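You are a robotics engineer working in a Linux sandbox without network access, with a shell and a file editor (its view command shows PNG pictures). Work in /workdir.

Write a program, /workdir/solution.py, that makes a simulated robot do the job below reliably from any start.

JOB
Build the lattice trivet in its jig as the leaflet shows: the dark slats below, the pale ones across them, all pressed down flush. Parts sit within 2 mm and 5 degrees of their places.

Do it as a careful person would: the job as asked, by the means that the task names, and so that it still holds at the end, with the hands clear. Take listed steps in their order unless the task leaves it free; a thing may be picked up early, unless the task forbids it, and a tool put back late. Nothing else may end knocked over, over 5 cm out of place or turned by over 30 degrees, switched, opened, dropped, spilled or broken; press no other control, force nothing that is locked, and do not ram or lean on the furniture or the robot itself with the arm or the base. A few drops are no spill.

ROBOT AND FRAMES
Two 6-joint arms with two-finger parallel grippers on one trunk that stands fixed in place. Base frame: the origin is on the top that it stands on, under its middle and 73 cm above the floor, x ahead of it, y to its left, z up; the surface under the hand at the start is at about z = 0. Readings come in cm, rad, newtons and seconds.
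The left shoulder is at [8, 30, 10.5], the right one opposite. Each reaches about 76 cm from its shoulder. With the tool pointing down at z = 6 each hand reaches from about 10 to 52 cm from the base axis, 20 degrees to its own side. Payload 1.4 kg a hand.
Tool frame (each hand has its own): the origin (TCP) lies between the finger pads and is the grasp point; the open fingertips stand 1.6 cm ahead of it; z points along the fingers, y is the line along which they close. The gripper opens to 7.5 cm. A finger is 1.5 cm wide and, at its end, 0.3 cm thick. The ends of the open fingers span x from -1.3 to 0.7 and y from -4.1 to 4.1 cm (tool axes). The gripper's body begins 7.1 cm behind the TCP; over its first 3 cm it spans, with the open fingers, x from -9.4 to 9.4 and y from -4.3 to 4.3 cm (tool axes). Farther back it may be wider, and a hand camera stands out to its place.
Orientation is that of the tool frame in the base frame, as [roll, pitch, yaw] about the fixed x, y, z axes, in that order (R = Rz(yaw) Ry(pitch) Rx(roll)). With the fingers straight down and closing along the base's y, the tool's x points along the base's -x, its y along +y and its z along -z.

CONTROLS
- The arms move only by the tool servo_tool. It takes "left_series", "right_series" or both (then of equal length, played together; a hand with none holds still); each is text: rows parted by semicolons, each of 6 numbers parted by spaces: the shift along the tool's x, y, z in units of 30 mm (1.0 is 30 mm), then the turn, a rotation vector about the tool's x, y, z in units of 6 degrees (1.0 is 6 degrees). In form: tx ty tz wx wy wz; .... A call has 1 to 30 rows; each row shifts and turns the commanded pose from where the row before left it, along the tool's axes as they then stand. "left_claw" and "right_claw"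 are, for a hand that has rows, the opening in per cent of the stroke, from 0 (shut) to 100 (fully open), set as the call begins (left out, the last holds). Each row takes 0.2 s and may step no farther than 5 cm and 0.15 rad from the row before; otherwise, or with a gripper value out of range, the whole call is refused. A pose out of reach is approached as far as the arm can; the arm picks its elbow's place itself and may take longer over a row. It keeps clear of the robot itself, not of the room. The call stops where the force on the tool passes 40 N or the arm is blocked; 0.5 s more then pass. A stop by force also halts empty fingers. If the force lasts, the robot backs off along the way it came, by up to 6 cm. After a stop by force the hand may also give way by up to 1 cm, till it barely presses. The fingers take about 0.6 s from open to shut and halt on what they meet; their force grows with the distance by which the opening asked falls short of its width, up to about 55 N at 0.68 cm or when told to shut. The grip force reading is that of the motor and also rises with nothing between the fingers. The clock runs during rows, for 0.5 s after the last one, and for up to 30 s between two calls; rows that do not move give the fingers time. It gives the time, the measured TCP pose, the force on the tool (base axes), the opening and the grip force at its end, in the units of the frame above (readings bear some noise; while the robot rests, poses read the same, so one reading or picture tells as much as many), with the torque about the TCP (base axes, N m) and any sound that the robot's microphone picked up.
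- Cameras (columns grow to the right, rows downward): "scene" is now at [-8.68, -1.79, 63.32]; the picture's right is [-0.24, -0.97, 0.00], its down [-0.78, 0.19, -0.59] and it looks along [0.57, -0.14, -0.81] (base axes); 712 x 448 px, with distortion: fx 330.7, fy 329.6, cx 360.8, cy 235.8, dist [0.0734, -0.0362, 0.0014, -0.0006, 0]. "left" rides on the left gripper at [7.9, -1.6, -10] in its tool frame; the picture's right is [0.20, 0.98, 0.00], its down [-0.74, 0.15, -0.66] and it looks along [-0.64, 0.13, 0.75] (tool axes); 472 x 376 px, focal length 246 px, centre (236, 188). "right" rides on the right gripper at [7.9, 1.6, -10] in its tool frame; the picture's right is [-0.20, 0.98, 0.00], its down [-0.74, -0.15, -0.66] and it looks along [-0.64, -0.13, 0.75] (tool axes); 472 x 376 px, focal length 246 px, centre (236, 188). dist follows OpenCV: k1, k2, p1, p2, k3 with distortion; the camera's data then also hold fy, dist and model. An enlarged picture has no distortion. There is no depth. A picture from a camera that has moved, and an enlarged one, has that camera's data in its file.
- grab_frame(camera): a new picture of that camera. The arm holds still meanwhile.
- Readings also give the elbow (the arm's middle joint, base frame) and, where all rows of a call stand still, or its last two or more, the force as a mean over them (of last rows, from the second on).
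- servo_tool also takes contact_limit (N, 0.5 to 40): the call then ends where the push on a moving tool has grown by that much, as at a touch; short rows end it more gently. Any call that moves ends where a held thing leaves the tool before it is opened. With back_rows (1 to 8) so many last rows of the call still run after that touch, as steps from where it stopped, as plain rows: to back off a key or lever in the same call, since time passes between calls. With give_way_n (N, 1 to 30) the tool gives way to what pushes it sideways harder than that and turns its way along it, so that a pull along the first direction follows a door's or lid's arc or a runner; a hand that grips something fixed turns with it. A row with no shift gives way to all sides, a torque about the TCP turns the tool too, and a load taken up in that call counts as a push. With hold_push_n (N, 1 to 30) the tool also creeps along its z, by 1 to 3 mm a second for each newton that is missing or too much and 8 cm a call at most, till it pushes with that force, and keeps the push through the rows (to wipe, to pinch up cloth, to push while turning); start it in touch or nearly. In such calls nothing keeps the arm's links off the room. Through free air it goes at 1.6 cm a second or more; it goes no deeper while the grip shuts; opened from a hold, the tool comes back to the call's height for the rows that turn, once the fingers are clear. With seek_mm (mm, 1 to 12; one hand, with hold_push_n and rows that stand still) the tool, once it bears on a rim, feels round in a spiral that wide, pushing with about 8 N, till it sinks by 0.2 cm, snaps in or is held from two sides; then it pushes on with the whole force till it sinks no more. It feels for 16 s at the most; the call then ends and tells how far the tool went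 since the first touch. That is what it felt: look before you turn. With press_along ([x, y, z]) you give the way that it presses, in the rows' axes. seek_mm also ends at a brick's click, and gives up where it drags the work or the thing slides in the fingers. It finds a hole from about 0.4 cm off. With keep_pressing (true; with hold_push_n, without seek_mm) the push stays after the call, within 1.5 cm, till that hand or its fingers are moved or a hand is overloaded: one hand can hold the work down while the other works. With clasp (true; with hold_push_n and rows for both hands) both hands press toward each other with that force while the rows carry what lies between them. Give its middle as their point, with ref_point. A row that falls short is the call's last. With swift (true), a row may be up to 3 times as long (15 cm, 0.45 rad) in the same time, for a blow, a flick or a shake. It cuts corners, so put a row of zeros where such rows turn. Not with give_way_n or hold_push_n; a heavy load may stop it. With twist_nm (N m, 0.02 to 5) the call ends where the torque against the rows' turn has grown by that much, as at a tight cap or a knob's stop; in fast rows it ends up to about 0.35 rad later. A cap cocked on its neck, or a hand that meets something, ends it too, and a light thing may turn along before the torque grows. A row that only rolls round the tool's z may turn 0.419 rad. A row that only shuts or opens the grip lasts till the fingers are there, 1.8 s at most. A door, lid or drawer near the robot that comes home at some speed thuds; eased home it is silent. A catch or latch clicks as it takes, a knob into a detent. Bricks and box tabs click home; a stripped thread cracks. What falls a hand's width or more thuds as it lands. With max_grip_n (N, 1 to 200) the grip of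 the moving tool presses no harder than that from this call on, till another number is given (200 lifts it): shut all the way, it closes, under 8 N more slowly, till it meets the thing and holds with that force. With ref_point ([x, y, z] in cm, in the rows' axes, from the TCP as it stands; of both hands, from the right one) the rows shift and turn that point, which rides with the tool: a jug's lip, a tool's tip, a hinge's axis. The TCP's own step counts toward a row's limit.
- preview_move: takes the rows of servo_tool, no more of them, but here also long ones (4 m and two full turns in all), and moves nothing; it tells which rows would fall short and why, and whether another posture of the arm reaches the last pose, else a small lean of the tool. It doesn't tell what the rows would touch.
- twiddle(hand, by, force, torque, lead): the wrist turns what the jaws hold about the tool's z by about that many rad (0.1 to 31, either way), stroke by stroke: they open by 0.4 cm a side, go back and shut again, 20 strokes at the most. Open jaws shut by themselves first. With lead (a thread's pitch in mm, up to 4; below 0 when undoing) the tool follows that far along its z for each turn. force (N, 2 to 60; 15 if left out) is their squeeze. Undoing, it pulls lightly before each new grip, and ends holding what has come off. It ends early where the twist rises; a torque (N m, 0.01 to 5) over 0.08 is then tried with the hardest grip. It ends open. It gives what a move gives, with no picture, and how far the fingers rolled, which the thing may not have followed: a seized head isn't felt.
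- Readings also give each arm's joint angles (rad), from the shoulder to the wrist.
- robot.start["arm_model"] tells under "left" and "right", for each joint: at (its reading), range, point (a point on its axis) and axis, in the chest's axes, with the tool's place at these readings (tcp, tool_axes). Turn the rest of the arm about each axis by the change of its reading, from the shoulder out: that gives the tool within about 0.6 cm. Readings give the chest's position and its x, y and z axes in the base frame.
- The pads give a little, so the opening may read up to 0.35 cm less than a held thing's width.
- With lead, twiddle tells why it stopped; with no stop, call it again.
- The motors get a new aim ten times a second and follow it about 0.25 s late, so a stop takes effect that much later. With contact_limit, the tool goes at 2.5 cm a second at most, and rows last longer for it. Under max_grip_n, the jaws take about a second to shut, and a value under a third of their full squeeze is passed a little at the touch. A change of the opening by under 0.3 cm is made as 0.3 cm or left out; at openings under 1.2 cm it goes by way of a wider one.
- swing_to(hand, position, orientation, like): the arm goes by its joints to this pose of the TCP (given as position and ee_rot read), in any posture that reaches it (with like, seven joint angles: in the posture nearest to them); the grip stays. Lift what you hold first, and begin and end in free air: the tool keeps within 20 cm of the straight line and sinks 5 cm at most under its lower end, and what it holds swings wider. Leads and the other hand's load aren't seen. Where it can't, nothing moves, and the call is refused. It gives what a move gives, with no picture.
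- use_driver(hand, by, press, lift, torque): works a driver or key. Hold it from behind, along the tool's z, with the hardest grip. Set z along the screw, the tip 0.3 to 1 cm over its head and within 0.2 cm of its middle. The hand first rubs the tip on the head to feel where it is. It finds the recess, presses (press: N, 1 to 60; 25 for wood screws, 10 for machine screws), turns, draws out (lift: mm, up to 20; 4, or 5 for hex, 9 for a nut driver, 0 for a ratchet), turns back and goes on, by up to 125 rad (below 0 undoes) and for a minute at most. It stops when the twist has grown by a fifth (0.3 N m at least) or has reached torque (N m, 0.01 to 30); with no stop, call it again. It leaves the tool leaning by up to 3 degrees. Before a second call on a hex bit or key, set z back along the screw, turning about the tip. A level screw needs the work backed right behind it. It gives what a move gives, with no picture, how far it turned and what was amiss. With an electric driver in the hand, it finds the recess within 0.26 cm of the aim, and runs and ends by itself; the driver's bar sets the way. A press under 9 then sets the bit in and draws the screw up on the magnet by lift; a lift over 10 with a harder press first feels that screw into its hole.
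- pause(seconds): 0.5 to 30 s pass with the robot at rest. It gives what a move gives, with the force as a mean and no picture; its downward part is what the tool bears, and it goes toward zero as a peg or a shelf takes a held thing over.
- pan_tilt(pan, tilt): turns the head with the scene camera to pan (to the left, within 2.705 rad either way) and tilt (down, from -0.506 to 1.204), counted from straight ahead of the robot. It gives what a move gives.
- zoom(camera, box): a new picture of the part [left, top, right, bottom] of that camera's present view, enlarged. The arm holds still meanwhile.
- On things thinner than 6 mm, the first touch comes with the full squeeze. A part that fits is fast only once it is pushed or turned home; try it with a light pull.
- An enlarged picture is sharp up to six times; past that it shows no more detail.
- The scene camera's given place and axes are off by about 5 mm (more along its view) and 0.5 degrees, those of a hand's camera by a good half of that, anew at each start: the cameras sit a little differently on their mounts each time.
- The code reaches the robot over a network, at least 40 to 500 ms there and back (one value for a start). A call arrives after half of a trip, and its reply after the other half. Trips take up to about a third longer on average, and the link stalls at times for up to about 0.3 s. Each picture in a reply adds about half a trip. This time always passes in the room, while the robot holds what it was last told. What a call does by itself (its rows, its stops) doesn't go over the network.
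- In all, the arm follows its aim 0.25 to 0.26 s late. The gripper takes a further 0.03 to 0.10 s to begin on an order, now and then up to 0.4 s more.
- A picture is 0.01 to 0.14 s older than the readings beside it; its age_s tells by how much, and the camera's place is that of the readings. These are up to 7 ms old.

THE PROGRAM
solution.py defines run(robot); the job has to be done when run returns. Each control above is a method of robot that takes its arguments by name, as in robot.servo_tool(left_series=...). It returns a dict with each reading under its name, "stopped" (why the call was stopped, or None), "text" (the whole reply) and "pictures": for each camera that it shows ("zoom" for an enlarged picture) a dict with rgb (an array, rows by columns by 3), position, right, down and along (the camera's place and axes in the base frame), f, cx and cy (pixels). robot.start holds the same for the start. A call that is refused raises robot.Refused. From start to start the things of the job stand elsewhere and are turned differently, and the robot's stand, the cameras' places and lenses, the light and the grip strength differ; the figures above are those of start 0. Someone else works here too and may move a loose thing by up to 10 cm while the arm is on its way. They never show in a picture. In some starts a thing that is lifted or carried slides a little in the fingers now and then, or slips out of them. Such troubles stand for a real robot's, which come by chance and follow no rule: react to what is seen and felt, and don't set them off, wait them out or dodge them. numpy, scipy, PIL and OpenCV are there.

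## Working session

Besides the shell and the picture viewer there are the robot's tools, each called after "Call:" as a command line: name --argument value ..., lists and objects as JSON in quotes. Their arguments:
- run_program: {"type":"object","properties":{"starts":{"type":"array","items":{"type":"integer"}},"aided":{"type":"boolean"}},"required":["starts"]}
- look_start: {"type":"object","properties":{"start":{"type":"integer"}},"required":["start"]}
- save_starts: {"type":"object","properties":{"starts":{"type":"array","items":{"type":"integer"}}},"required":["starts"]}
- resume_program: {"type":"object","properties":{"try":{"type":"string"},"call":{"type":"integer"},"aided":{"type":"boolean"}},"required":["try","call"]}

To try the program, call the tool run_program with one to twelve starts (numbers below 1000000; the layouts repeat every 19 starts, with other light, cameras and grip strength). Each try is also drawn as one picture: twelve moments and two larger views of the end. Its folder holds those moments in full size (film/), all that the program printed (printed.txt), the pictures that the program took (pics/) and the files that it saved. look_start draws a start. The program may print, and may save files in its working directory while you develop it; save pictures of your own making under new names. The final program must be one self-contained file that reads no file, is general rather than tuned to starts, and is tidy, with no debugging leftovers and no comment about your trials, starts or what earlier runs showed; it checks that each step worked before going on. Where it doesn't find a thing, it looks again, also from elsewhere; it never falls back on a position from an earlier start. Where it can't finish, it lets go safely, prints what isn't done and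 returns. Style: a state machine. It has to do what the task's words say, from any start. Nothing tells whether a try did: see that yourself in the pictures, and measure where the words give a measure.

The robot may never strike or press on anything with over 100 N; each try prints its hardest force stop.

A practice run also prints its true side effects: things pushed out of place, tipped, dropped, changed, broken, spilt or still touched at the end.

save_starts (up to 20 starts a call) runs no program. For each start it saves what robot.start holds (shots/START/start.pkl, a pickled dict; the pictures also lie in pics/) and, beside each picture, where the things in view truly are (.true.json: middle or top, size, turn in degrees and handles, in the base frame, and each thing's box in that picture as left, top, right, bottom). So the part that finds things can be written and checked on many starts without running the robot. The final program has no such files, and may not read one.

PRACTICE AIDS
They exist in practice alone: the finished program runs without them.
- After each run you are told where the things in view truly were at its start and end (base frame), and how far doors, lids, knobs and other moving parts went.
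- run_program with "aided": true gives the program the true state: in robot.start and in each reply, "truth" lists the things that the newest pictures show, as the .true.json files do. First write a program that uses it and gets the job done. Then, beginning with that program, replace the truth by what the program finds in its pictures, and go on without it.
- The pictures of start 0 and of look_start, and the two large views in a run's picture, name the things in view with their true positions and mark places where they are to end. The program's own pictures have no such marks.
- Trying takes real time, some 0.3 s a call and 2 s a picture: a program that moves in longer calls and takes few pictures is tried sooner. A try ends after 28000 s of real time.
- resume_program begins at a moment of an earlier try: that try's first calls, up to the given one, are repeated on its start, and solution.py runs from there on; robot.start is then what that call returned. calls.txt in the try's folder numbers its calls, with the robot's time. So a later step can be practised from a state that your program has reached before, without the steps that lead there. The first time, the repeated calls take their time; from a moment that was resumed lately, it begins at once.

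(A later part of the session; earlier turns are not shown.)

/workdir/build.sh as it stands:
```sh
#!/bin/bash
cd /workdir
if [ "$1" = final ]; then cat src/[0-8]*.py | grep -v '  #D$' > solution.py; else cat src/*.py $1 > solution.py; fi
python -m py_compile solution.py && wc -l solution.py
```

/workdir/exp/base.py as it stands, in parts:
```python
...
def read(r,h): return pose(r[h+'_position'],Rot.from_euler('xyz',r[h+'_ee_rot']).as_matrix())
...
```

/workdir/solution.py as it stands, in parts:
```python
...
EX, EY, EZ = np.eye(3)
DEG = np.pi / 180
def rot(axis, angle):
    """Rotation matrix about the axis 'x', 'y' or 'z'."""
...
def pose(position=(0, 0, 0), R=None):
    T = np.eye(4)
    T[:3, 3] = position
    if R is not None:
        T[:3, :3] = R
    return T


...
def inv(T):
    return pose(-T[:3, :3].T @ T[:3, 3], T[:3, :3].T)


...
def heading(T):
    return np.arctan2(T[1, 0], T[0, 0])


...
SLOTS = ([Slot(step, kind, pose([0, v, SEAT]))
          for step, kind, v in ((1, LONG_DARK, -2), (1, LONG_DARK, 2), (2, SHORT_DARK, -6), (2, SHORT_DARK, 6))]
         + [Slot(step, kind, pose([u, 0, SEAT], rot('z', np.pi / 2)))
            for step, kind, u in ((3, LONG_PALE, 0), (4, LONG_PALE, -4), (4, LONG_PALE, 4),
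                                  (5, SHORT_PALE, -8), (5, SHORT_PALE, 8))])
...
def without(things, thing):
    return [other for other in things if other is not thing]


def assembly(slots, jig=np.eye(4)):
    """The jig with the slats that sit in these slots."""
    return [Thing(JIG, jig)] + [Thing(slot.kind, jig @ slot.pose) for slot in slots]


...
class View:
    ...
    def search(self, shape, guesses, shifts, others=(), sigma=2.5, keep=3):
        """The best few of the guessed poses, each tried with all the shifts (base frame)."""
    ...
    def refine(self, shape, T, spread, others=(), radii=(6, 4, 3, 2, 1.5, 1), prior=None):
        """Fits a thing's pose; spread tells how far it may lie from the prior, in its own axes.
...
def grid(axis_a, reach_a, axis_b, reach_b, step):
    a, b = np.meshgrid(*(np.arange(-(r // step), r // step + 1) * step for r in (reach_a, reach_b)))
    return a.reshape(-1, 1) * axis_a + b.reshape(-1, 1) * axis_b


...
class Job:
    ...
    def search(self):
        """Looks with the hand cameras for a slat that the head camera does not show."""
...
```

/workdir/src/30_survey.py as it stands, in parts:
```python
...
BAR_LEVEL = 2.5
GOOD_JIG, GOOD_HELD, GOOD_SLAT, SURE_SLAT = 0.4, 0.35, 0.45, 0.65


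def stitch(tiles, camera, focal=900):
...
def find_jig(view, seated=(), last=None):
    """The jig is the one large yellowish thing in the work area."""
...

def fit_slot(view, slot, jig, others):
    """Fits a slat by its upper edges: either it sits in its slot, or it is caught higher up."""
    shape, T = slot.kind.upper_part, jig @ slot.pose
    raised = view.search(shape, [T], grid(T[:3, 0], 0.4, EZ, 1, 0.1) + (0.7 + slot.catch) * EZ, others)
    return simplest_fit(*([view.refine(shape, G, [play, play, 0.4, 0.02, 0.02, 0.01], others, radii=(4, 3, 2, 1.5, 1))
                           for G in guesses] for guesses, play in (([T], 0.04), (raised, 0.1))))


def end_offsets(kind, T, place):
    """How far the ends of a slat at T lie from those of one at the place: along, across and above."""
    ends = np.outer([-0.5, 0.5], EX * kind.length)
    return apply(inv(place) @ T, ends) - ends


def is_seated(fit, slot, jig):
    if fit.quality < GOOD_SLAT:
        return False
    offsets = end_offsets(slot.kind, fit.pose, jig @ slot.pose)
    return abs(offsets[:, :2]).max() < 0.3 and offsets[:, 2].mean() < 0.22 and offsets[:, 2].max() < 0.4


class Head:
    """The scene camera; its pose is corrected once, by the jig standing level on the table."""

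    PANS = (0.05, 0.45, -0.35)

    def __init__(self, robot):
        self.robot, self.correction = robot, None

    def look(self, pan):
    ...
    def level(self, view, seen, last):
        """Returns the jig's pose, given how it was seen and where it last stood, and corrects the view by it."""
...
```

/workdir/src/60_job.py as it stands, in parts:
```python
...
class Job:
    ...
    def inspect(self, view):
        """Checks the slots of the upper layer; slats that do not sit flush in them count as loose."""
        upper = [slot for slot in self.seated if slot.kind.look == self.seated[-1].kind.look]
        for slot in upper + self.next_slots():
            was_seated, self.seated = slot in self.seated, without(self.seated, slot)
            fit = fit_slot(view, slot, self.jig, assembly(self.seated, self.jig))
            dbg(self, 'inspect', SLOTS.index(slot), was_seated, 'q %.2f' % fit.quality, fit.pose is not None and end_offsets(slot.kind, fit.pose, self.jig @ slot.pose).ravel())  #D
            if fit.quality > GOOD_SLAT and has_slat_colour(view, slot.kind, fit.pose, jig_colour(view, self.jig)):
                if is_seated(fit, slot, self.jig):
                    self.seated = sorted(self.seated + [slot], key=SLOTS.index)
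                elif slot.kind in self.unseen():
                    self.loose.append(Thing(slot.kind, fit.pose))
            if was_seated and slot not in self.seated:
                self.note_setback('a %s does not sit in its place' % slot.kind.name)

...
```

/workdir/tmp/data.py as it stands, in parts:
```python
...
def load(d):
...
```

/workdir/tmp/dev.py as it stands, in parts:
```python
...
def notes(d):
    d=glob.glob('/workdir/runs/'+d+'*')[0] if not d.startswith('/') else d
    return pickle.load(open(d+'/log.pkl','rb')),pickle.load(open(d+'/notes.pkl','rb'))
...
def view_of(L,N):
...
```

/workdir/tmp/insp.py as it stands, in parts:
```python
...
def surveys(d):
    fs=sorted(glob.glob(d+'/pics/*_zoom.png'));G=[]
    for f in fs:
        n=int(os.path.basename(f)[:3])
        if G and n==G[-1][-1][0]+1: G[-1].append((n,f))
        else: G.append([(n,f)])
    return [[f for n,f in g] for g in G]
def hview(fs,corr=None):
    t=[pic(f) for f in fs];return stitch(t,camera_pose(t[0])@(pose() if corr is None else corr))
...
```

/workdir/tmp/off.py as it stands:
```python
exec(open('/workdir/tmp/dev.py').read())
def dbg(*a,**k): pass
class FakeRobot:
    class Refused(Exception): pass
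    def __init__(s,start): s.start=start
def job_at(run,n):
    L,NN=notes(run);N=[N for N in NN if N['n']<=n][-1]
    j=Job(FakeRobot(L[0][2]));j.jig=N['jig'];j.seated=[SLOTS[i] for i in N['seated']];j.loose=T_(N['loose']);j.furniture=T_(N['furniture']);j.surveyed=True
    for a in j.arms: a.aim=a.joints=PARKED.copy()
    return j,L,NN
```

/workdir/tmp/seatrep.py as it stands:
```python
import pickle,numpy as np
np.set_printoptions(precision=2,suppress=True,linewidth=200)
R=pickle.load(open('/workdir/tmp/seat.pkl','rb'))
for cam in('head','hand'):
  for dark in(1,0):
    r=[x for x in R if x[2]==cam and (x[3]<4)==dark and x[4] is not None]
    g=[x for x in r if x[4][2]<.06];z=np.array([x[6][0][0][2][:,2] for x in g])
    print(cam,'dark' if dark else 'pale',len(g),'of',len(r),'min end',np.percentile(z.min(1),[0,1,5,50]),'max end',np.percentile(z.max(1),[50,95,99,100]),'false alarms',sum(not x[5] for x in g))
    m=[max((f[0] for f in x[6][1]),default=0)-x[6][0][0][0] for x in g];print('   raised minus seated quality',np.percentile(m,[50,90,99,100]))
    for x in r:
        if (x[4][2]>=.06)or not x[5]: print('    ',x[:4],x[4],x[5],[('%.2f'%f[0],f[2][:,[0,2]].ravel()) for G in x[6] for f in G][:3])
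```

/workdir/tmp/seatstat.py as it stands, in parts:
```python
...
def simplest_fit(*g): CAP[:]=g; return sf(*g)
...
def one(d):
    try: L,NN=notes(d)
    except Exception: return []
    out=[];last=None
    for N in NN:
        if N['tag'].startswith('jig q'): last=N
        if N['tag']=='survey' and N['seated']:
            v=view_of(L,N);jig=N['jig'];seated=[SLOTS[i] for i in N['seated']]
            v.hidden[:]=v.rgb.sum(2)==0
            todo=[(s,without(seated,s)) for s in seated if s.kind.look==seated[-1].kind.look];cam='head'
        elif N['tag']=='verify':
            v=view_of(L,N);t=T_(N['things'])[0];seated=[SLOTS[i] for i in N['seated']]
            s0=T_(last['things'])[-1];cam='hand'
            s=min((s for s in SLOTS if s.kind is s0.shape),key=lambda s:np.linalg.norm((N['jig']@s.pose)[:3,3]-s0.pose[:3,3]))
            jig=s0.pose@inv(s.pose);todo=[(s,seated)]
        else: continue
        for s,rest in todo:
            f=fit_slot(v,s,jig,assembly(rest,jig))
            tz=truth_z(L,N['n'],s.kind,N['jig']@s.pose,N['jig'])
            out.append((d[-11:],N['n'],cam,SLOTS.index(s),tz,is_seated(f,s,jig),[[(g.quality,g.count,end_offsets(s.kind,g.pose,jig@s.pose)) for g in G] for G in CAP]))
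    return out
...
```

```bash
cd /workdir; grep -n "def assembly" -A5 src/*.py; sed -i "s#jig=s0.pose@inv(s.pose);todo#jig=[t for t in T_(last['things']) if t.shape is JIG][0].pose;todo#" tmp/seatstat.py; python tmp/seatstat.py; python tmp/seatrep.py | sed 's/array//g' | head -40
```

```text
src/10_geometry.py:194:def assembly(slots, jig=np.eye(4)):
src/10_geometry.py-195-    """The jig with the slats that sit in these slots."""
src/10_geometry.py-196-    return [Thing(JIG, jig)] + [Thing(slot.kind, jig @ slot.pose) for slot in slots]
src/10_geometry.py-197-
src/10_geometry.py-198-
708
head dark 186 of 186 min end [-0.17 -0.13 -0.1  -0.05] max end [0.   0.13 0.15 0.19] false alarms 0
   raised minus seated quality [0.   0.01 0.02 0.02]
head pale 200 of 200 min end [-0.11 -0.1  -0.09 -0.04] max end [-0.02  0.04  0.06  0.07] false alarms 0
   raised minus seated quality [-0.02 -0.    0.01  0.02]
hand dark 141 of 146 min end [-0.32 -0.3  -0.24 -0.09] max end [0.03 0.17 0.21 0.23] false alarms 0
   raised minus seated quality [-0.01  0.    0.02  0.02]
     ('020_start41', 71, 'hand', 1) [-0.   -0.32  0.3 ] False [('0.57', ([-0.  ,  0.67, -0.01,  0.33])), ('0.60', ([-0.12,  0.59, -0.12,  0.31])), ('0.56', ([0.35, 0.92, 0.35, 1.05]))]
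     ('020_start44', 117, 'hand', 2) [ 0.17 -0.05  0.3 ] False [('0.58', ([-0.01,  0.63, -0.01,  0.56])), ('0.61', ([-0.17,  0.47, -0.17,  0.34])), ('0.57', ([0.16, 0.79, 0.16, 0.89]))]
     ('020_start50', 194, 'hand', 2) [ 0.27 -0.    0.3 ] False [('0.67', ([-0.  ,  0.45, -0.  ,  0.64])), ('0.68', ([0.1 , 0.4 , 0.1 , 0.56])), ('0.64', ([-0.38,  0.9 , -0.38,  0.89]))]
     ('021_start69', 174, 'hand', 2) [ 0.27 -0.    0.3 ] False [('0.66', ([-0.  ,  0.45, -0.01,  0.64])), ('0.68', ([0.18, 0.29, 0.18, 0.52])), ('0.66', ([-0.37,  0.87, -0.37,  0.86]))]
     ('022_start57', 100, 'hand', 0) [-0.08 -0.35  0.3 ] False [('0.32', ([-0.  , -0.08, -0.  , -0.1 ])), ('0.52', ([-0.46,  0.13, -0.46,  0.15])), ('0.50', ([-0.5 ,  0.53, -0.51,  0.3 ]))]
hand pale 175 of 176 min end [-0.17 -0.13 -0.11 -0.05] max end [-0.03  0.04  0.07  0.08] false alarms 1
   raised minus seated quality [-0.02  0.02  0.03  0.05]
     ('022_start64', 191, 'hand', 4) [0.  0.  0.4] False [('0.74', ([0.01, 0.3 , 0.  , 0.12])), ('0.78', ([0.32, 1.13, 0.32, 0.64])), ('0.77', ([-0.38,  0.72, -0.38,  0.64]))]
     ('022_start72', 264, 'hand', 5) [-0.09 -0.09  0.  ] False [('0.76', ([ 0.  , -0.02,  0.  , -0.06])), ('0.82', ([0.41, 0.2 , 0.4 , 0.58])), ('0.68', ([-0.36,  0.07, -0.36,  0.23]))]
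```

```bash
cd /workdir; cat > tmp/tiptest.py <<'E'
exec(open('/workdir/tmp/off.py').read())
from multiprocessing import Pool
def one(d):
    L,NN=notes(d);out=[]
    for N in NN:
        if N['tag']=='survey' and len(N['seated']) in (4,9):
            v=view_of(L,N);jig=N['jig'];seated=[SLOTS[i] for i in N['seated']];v.hidden[:]=v.rgb.sum(2)==0
            for s in [s for s in seated if s.kind.look==seated[-1].kind.look]:
                for e in (-1,1):
                    if s.kind.look=='dark': tip=pose([0.28*e,0,0.25],rot('y',-e*0.5/s.kind.length))
                    else: tip=pose([0.25*e,0,1.1])
                    fake=jig@s.pose@inv(tip)@inv(s.pose)
                    f=fit_slot(v,s,fake,assembly(without(seated,s),jig))
                    out.append((s.kind.look,bool(is_seated(f,s,fake)),f.quality>GOOD_SLAT,round(heading(jig)/DEG),end_offsets(s.kind,f.pose,fake@s.pose)[:,[0,2]].ravel()))
    return out
if __name__=='__main__':
    R=sum(Pool(2).map(one,sorted(glob.glob('/workdir/runs/019*')+glob.glob('/workdir/runs/02[0-3]*'))),[])
    for look in('dark','pale'):
        r=[x for x in R if x[0]==look];print(look,len(r),'missed',sum(x[1] for x in r),'unseen',sum(not x[2] for x in r))
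        for x in [x for x in r if x[1]][:14]: print('   ',x[3:])
E
python tmp/tiptest.py; cp solution.py tmp/solution_024.py; cp -r src tmp/src_024
python - <<'E'
p='src/30_survey.py'
s=open(p).read()
a=s.index("def fit_slot(");b=s.index("def end_offsets(")
s=s[:a]+'''def fit_slot(view, slot, jig, others):
    """Fits a slat by its upper edges: either it sits in its slot, or it is caught higher up."""
    shape, T = slot.kind.upper_part, jig @ slot.pose

    def refined(guess, play):
        return view.refine(shape, guess, [play, play, 0.4, 0.02, 0.02, 0.01], others, radii=(4, 3, 2, 1.5, 1))

    def is_possible(fit):
        """A slat that is shifted along its slot has to ride on what catches it."""
        offsets = end_offsets(slot.kind, fit.pose, T)
        return abs(offsets[0, 0]) < 0.25 or offsets[:, 2].max() > slot.catch - 0.35

    raised = view.search(shape, [T], grid(T[:3, 0], 0.4, EZ, 1, 0.1) + (0.7 + slot.catch) * EZ, others)
    return simplest_fit([refined(T, 0.04)], [fit for fit in (refined(G, 0.1) for G in raised) if is_possible(fit)])


'''+s[b:]
a=s.index("def is_seated(");b=s.index("class Head:")
s=s[:a]+'''def is_seated(fit, slot, jig):
    """Whether a slat sits flush. One that seems to lie too deep is in truth shifted toward the camera."""
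    if fit.quality < GOOD_SLAT:
        return False
    offsets = end_offsets(slot.kind, fit.pose, jig @ slot.pose)
    heights = offsets[:, 2]
    return abs(offsets[:, :2]).max() < 0.3 and heights.mean() < 0.22 and -0.3 < heights.min() and heights.max() < 0.4


'''+s[b:]
open(p,'w').write(s)
E
echo NEW; python tmp/tiptest.py; python tmp/seatstat.py; python tmp/seatrep.py | sed 's/array//g' | cut -c1-200; python tmp/insp.py | grep -E "True|False" | tr '\n' ' '; python tmp/v109.py | grep slot
```

```text
dark 320 missed 87 unseen 0
    (83, array([-0.26,  0.4 , -0.27,  0.04]))
    (90, array([0.22, 0.03, 0.22, 0.4 ]))
    (90, array([-0.25,  0.35, -0.26,  0.06]))
    (90, array([0.3 , 0.11, 0.3 , 0.3 ]))
    (104, array([0.24, 0.02, 0.24, 0.28]))
    (100, array([ 0.23, -0.01,  0.22,  0.39]))
    (100, array([-0.25,  0.36, -0.25,  0.05]))
    (100, array([-0.25,  0.38, -0.25,  0.04]))
    (100, array([0.24, 0.05, 0.24, 0.29]))
    (92, array([0.3 , 0.03, 0.29, 0.4 ]))
    (90, array([ 0.25, -0.02,  0.25,  0.39]))
    (90, array([-0.25,  0.34, -0.26,  0.1 ]))
    (160, array([ 0.02, -0.43,  0.02, -0.06]))
    (160, array([ 0.01, -0.46,  0.01, -0.11]))
pale 340 missed 0 unseen 0
NEW
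dark 320 missed 79 unseen 0
    (83, array([-0.26,  0.4 , -0.27,  0.04]))
    (90, array([0.22, 0.03, 0.22, 0.4 ]))
    (90, array([-0.25,  0.35, -0.26,  0.06]))
    (90, array([0.3 , 0.11, 0.3 , 0.3 ]))
    (104, array([0.24, 0.02, 0.24, 0.28]))
    (100, array([ 0.23, -0.01,  0.22,  0.39]))
    (100, array([-0.25,  0.36, -0.25,  0.05]))
    (100, array([-0.25,  0.38, -0.25,  0.04]))
    (100, array([0.24, 0.05, 0.24, 0.29]))
    (92, array([0.3 , 0.03, 0.29, 0.4 ]))
    (90, array([ 0.25, -0.02,  0.25,  0.39]))
    (90, array([-0.25,  0.34, -0.26,  0.1 ]))
    (23, array([-0.  ,  0.09, -0.01, -0.2 ]))
    (23, array([-0. ,  0.1, -0. , -0.2]))
pale 340 missed 0 unseen 0
708
head dark 186 of 186 min end [-0.17 -0.13 -0.1  -0.05] max end [0.   0.13 0.15 0.19] false alarms 0
   raised minus seated quality [0.   0.01 0.02 0.02]
head pale 200 of 200 min end [-0.11 -0.1  -0.09 -0.04] max end [-0.02  0.04  0.06  0.07] false alarms 0
   raised minus seated quality [-0.1  -0.01 -0.    0.01]
hand dark 141 of 146 min end [-0.32 -0.3  -0.24 -0.09] max end [0.03 0.17 0.21 0.23] false alarms 2
   raised minus seated quality [-0.01  0.    0.02  0.02]
     ('/019_start9', 105, 'hand', 1) [-0.03  0.06  0.  ] False [('0.62', ([ 0.  , -0.04,  0.  , -0.32])), ('0.62', ([0.16, 0.1 , 0.16, 0.14])), ('0.52', ([0.38, 0.56, 0.38, 0.74]))]
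     ('020_start41', 71, 'hand', 1) [-0.   -0.32  0.3 ] False [('0.57', ([-0.  ,  0.67, -0.01,  0.33])), ('0.60', ([-0.12,  0.59, -0.12,  0.31])), ('0.56', ([0.35, 0.92, 0.35, 1.05]))]
     ('020_start44', 117, 'hand', 2) [ 0.17 -0.05  0.3 ] False [('0.58', ([-0.01,  0.63, -0.01,  0.56])), ('0.61', ([-0.17,  0.47, -0.17,  0.34])), ('0.57', ([0.16, 0.79, 0.16, 0.89]))]
     ('020_start50', 194, 'hand', 2) [ 0.27 -0.    0.3 ] False [('0.67', ([-0.  ,  0.45, -0.  ,  0.64])), ('0.68', ([0.1 , 0.4 , 0.1 , 0.56])), ('0.64', ([-0.38,  0.9 , -0.38,  0.89]))]
     ('021_start69', 174, 'hand', 2) [ 0.27 -0.    0.3 ] False [('0.66', ([-0.  ,  0.45, -0.01,  0.64])), ('0.68', ([0.18, 0.29, 0.18, 0.52])), ('0.66', ([-0.37,  0.87, -0.37,  0.86]))]
     ('022_start57', 100, 'hand', 0) [-0.08 -0.35  0.3 ] False [('0.32', ([-0.  , -0.08, -0.  , -0.1 ])), ('0.52', ([-0.46,  0.13, -0.46,  0.15])), ('0.50', ([-0.5 ,  0.53, -0.51,  0.3 ]))]
     ('023_start70', 98, 'hand', 0) [-0.09  0.07  0.  ] False [('0.64', ([ 0.  , -0.04,  0.  , -0.31])), ('0.62', ([0.24, 0.15, 0.24, 0.34])), ('0.56', ([0.38, 0.52, 0.38, 0.7 ]))]
hand pale 175 of 176 min end [-0.17 -0.13 -0.11 -0.05] max end [-0.03  0.04  0.07  0.08] false alarms 0
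   raised minus seated quality [-0.1  -0.01  0.03  0.03]
     ('022_start64', 191, 'hand', 4) [0.  0.  0.4] False [('0.74', ([0.01, 0.3 , 0.  , 0.12])), ('0.78', ([0.32, 1.13, 0.32, 0.64])), ('0.77', ([0.42, 1.19, 0.42, 1.03]))]
   4 True    5 True    6 True    7 True    8 True    4 True    5 True    6 True    7 True    8 True   slot 0 True
  slot 1 False
  slot 0 True
  slot 1 True
  slot 1 False
  slot 1 True
  slot 1 True
```

```bash
cd /workdir; cat > tmp/tiptest2.py <<'E'
exec(open('/workdir/tmp/off.py').read())
from multiprocessing import Pool
def one(d):
    L,NN=notes(d);out=[]
    for N in NN:
        if N['tag']=='survey' and N['seated']:
            v=view_of(L,N);jig=N['jig'];seated=[SLOTS[i] for i in N['seated']];v.hidden[:]=v.rgb.sum(2)==0
            for s in [s for s in seated if s.kind.look==seated[-1].kind.look]:
                for e in (-1,0,1) if s.kind.look=='dark' else (0,):
                    tip=pose([0.28*e,0,0.25*abs(e)],rot('y',-e*0.5/s.kind.length))
                    fake=jig@s.pose@inv(tip)@inv(s.pose)
                    f=fit_slot(v,s,fake,assembly(without(seated,s),jig))
                    out.append((s.kind.look,e,bool(is_seated(f,s,fake)),round(heading(jig)/DEG),end_offsets(s.kind,f.pose,fake@s.pose),s.kind.length))
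    return out
if __name__=='__main__':
    R=sum(Pool(2).map(one,sorted(glob.glob('/workdir/runs/019*')+glob.glob('/workdir/runs/02[0-3]*'))),[])
    pickle.dump(R,open('/workdir/tmp/tip.pkl','wb'))
E
python tmp/tiptest2.py; python - <<'E'
import pickle,numpy as np
np.set_printoptions(precision=2,suppress=True,linewidth=200)
R=pickle.load(open('/workdir/tmp/tip.pkl','rb'))
def feats(o): return np.array([abs(o[:,0]).max(),abs(o[:,1]).max(),o[:,2].mean(),o[:,2].min(),o[:,2].max(),np.ptp(o[:,2])])
for look in('dark','pale'):
    F=np.array([feats(x[4]) for x in R if x[0]==look and x[1]==0]);print(look,len(F),'along across mean min max tilt');print(np.percentile(F,[0,1,50,95,99,100],axis=0))
F=np.array([feats(x[4]) for x in R if x[1]])
for al,mx,mn,ti in((.3,.4,-.3,9),(.18,.27,-.25,9),(.18,.27,-.25,.3),(.18,.27,-.25,.27),(.15,.25,-.22,.25),(.2,.3,-.3,.27)):
    ok=lambda F:(F[:,0]<al)&(F[:,4]<mx)&(F[:,3]>mn)&(F[:,5]<ti)&(F[:,2]<.22)
    G=np.array([feats(x[4]) for x in R if not x[1]])
    print(al,mx,mn,ti,'missed',ok(F).sum(),'of',len(F),'false',(~ok(G)).sum())
al,mx,mn,ti=.18,.27,-.25,.3
for x in R:
    if x[1] and ok(feats(x[4])[None])[0]: print(x[3],x[5],x[4][:,[0,2]].ravel())
E
```

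```text
dark 186 along across mean min max tilt
[[ 0.    0.   -0.13 -0.17 -0.12  0.  ]
 [ 0.    0.   -0.1  -0.13 -0.09  0.  ]
 [ 0.01  0.01 -0.02 -0.05  0.    0.05]
 [ 0.03  0.03  0.06  0.01  0.13  0.14]
 [ 0.04  0.04  0.09  0.04  0.15  0.21]
 [ 0.04  0.04  0.11  0.04  0.19  0.23]]
pale 200 along across mean min max tilt
[[ 0.    0.   -0.09 -0.11 -0.09  0.  ]
 [ 0.    0.   -0.09 -0.1  -0.09  0.  ]
 [ 0.    0.01 -0.02 -0.04 -0.02  0.02]
 [ 0.02  0.04  0.02  0.01  0.04  0.05]
 [ 0.02  0.05  0.04  0.03  0.06  0.08]
 [ 0.03  0.05  0.04  0.04  0.07  0.08]]
0.3 0.4 -0.3 9 missed 101 of 372 false 0
0.18 0.27 -0.25 9 missed 40 of 372 false 0
0.18 0.27 -0.25 0.3 missed 24 of 372 false 0
0.18 0.27 -0.25 0.27 missed 18 of 372 false 0
0.15 0.25 -0.22 0.25 missed 17 of 372 false 0
0.2 0.3 -0.3 0.27 missed 20 of 372 false 0
23 21.0 [-0.    0.09 -0.01 -0.2 ]
23 21.0 [-0.   0.1 -0.  -0.2]
23 13.5 [-0.01  0.07 -0.01 -0.02]
23 13.5 [0.   0.09 0.   0.  ]
-1 21.0 [-0.   -0.06 -0.   -0.24]
-1 13.5 [-0.    0.05 -0.   -0.01]
175 13.5 [ 0.01 -0.03  0.01  0.02]
175 21.0 [ 0.02 -0.18  0.02  0.12]
175 21.0 [ 0.02 -0.21  0.01  0.09]
175 13.5 [ 0.01 -0.07  0.01  0.  ]
175 13.5 [ 0.01 -0.06  0.01  0.01]
165 13.5 [ 0.01 -0.15  0.01 -0.05]
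165 13.5 [ 0.   -0.16  0.   -0.1 ]
-1 13.5 [-0.    0.1  -0.    0.01]
23 13.5 [ 0.    0.07  0.   -0.01]
23 13.5 [-0.    0.01 -0.   -0.08]
23 21.0 [-0.    0.09 -0.01 -0.2 ]
23 13.5 [-0.   -0.01 -0.   -0.1 ]
23 21.0 [-0.    0.05 -0.   -0.24]
23 13.5 [-0.   -0.01 -0.   -0.13]
176 13.5 [ 0.01 -0.08  0.01  0.02]
160 13.5 [ 0.   -0.12  0.   -0.08]
175 13.5 [ 0.01 -0.17  0.01 -0.05]
175 13.5 [ 0.01 -0.17  0.01 -0.05]
```

```bash
cd /workdir; python - <<'E'
p='src/30_survey.py'
s=open(p).read()
a=s.index("def is_seated(");b=s.index("class Head:")
s=s[:a]+'''def is_seated(fit, slot, jig, limit):
    """Whether a slat sits flush. One that seems to lie too deep is in truth shifted toward the camera."""
    if fit.quality < GOOD_SLAT:
        return False
    offsets = end_offsets(slot.kind, fit.pose, jig @ slot.pose)
    heights = offsets[:, 2]
    return heights.mean() < 0.22 and max(1.4 * abs(offsets[:, :2]).max(), abs(heights).max(), np.ptp(heights)) < limit


'''+s[b:]
s=s.replace("GOOD_JIG, GOOD_HELD, GOOD_SLAT, SURE_SLAT = 0.4, 0.35, 0.45, 0.65\n","GOOD_JIG, GOOD_HELD, GOOD_SLAT, SURE_SLAT = 0.4, 0.35, 0.45, 0.65\nFLUSH_BY_HEAD, FLUSH_BY_HAND = 0.28, 0.4\n")
open(p,'w').write(s)
p='src/60_job.py'
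s=open(p).read()
assert s.count("is_seated(fit, slot, self.jig)")==1 and s.count("is_seated(fit, slot, jig)")==1
s=s.replace("is_seated(fit, slot, self.jig)","is_seated(fit, slot, self.jig, FLUSH_BY_HEAD)").replace("is_seated(fit, slot, jig)","is_seated(fit, slot, jig, FLUSH_BY_HAND)")
open(p,'w').write(s)
E
grep -n "is_seated" src/*.py
sed -i 's/is_seated(f,s,fake)/is_seated(f,s,fake,FLUSH_BY_HEAD)/' tmp/tiptest.py; sed -i "s/is_seated(f,s,jig)/is_seated(f,s,jig,FLUSH_BY_HEAD if cam=='head' else FLUSH_BY_HAND)/" tmp/seatstat.py
python tmp/tiptest.py | grep -v "^  "; python tmp/seatstat.py; python tmp/seatrep.py | sed 's/array//g' | cut -c1-130
cat > tmp/insp024.py <<'E'
exec(open('/workdir/tmp/insp.py').read().split("if __name__")[0])
def one(d):
    h=Head(None);jig=None;out=[]
    for fs in surveys(d):
        v=hview(fs,h.correction)
        f,n=max(((find_jig(v,SLOTS[:n],jig),n) for n in ((0,) if jig is None else (0,4,9))),key=lambda x:x[0].quality);jig=h.level(v,f.pose,jig)
        if n:
            S=list(SLOTS[:n]);out.append((n,''.join('+' if is_seated(fit_slot(v,s,jig,assembly(without(S,s),jig)),s,jig,FLUSH_BY_HEAD) else '-' for s in (S if n==4 else S[4:]))))
    return d[-3:],out
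if __name__=='__main__':
    for r in Pool(2).map(one,sorted(glob.glob('/workdir/runs/%s*'%sys.argv[1]))): print(r)
E
python tmp/insp024.py 024
```

```text
src/30_survey.py:300:def is_seated(fit, slot, jig, limit):
src/60_job.py:175:                if is_seated(fit, slot, self.jig, FLUSH_BY_HEAD):
src/60_job.py:424:        if is_seated(fit, slot, jig, FLUSH_BY_HAND):
dark 320 missed 18 unseen 0
pale 340 missed 0 unseen 0
708
head dark 186 of 186 min end [-0.17 -0.13 -0.1  -0.05] max end [0.   0.13 0.15 0.19] false alarms 0
   raised minus seated quality [0.   0.01 0.02 0.02]
head pale 200 of 200 min end [-0.11 -0.1  -0.09 -0.04] max end [-0.02  0.04  0.06  0.07] false alarms 0
   raised minus seated quality [-0.1  -0.01 -0.    0.01]
hand dark 141 of 146 min end [-0.32 -0.3  -0.24 -0.09] max end [0.03 0.17 0.21 0.23] false alarms 0
   raised minus seated quality [-0.01  0.    0.02  0.02]
     ('020_start41', 71, 'hand', 1) [-0.   -0.32  0.3 ] False [('0.57', ([-0.  ,  0.67, -0.01,  0.33])), ('0.60', ([-0.12,  0.59, 
     ('020_start44', 117, 'hand', 2) [ 0.17 -0.05  0.3 ] False [('0.58', ([-0.01,  0.63, -0.01,  0.56])), ('0.61', ([-0.17,  0.47,
     ('020_start50', 194, 'hand', 2) [ 0.27 -0.    0.3 ] False [('0.67', ([-0.  ,  0.45, -0.  ,  0.64])), ('0.68', ([0.1 , 0.4 , 0
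     ('021_start69', 174, 'hand', 2) [ 0.27 -0.    0.3 ] False [('0.66', ([-0.  ,  0.45, -0.01,  0.64])), ('0.68', ([0.18, 0.29, 0
     ('022_start57', 100, 'hand', 0) [-0.08 -0.35  0.3 ] False [('0.32', ([-0.  , -0.08, -0.  , -0.1 ])), ('0.52', ([-0.46,  0.13,
hand pale 175 of 176 min end [-0.17 -0.13 -0.11 -0.05] max end [-0.03  0.04  0.07  0.08] false alarms 0
   raised minus seated quality [-0.1  -0.01  0.03  0.03]
     ('022_start64', 191, 'hand', 4) [0.  0.  0.4] False [('0.74', ([0.01, 0.3 , 0.  , 0.12])), ('0.78', ([0.32, 1.13, 0.32, 0.64]
('100', [(4, '++++'), (9, '+++++')])
('101', [(9, '+++++')])
('102', [(9, '+++++')])
('103', [(4, '++++'), (9, '+++++'), (9, '+++++')])
('104', [(4, '++++'), (9, '+++++')])
('105', [(4, '++++'), (9, '+++++')])
('106', [(4, '++++'), (9, '+++++')])
('107', [(9, '+++++')])
('108', [(4, '++++'), (9, '+++++')])
('109', [(4, '++++'), (9, '+++++')])
```

```bash
cd /workdir; python - <<'E'
s=open('tmp/insp024.py').read()
s=s.replace("for fs in surveys(d):","SS=surveys(d)\n    for k,fs in enumerate(SS):").replace("((0,) if jig is None else (0,4,9))","((0,) if jig is None else (4,9) if k>=len(SS)-2-(d[-3:] in('103','109')) else (0,))")
open('tmp/insp024.py','w').write(s)
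E
python tmp/insp024.py 024; ./build.sh final; awk 'length>120' solution.py; grep -n "dbg\|Rec(\|truth\|open(" solution.py; diff tmp/solution_024.py solution.py
```

```text
('100', [(4, '++++'), (9, '+++++')])
('101', [(4, '++++'), (9, '+++++')])
('102', [(4, '++++'), (9, '+++++')])
('103', [(4, '++++'), (9, '+++++'), (9, '+++++')])
('104', [(4, '++++'), (9, '+++++')])
('105', [(4, '++++'), (9, '+++++')])
('106', [(4, '++++'), (9, '+++++')])
('107', [(4, '++++'), (9, '+++++')])
('108', [(4, '++++'), (9, '+++++')])
('109', [(4, '+-++'), (4, '++++'), (9, '+++++')])
1760 solution.py
696:    """Whether a slat sits flush. One that seems to lie too deep is in truth shifted toward the camera."""
402a403
> FLUSH_BY_HEAD, FLUSH_BY_HAND = 0.28, 0.4
674a676,684
> 
>     def refined(guess, play):
>         return view.refine(shape, guess, [play, play, 0.4, 0.02, 0.02, 0.01], others, radii=(4, 3, 2, 1.5, 1))
> 
>     def is_possible(fit):
>         """A slat that is shifted along its slot has to ride on what catches it."""
>         offsets = end_offsets(slot.kind, fit.pose, T)
>         return abs(offsets[0, 0]) < 0.25 or offsets[:, 2].max() > slot.catch - 0.35
> 
676,677c686
<     return simplest_fit(*([view.refine(shape, G, [play, play, 0.4, 0.02, 0.02, 0.01], others, radii=(4, 3, 2, 1.5, 1))
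<                            for G in guesses] for guesses, play in (([T], 0.04), (raised, 0.1))))
---
>     return simplest_fit([refined(T, 0.04)], [fit for fit in (refined(G, 0.1) for G in raised) if is_possible(fit)])
686c695,696
< def is_seated(fit, slot, jig):
---
> def is_seated(fit, slot, jig, limit):
>     """Whether a slat sits flush. One that seems to lie too deep is in truth shifted toward the camera."""
690c700,701
<     return abs(offsets[:, :2]).max() < 0.3 and offsets[:, 2].mean() < 0.22 and offsets[:, 2].max() < 0.4
---
>     heights = offsets[:, 2]
>     return heights.mean() < 0.22 and max(1.4 * abs(offsets[:, :2]).max(), abs(heights).max(), np.ptp(heights)) < limit
1442c1453
<                 if is_seated(fit, slot, self.jig):
---
>                 if is_seated(fit, slot, self.jig, FLUSH_BY_HEAD):
1680c1691
<         if is_seated(fit, slot, jig):
---
>         if is_seated(fit, slot, jig, FLUSH_BY_HAND):
```

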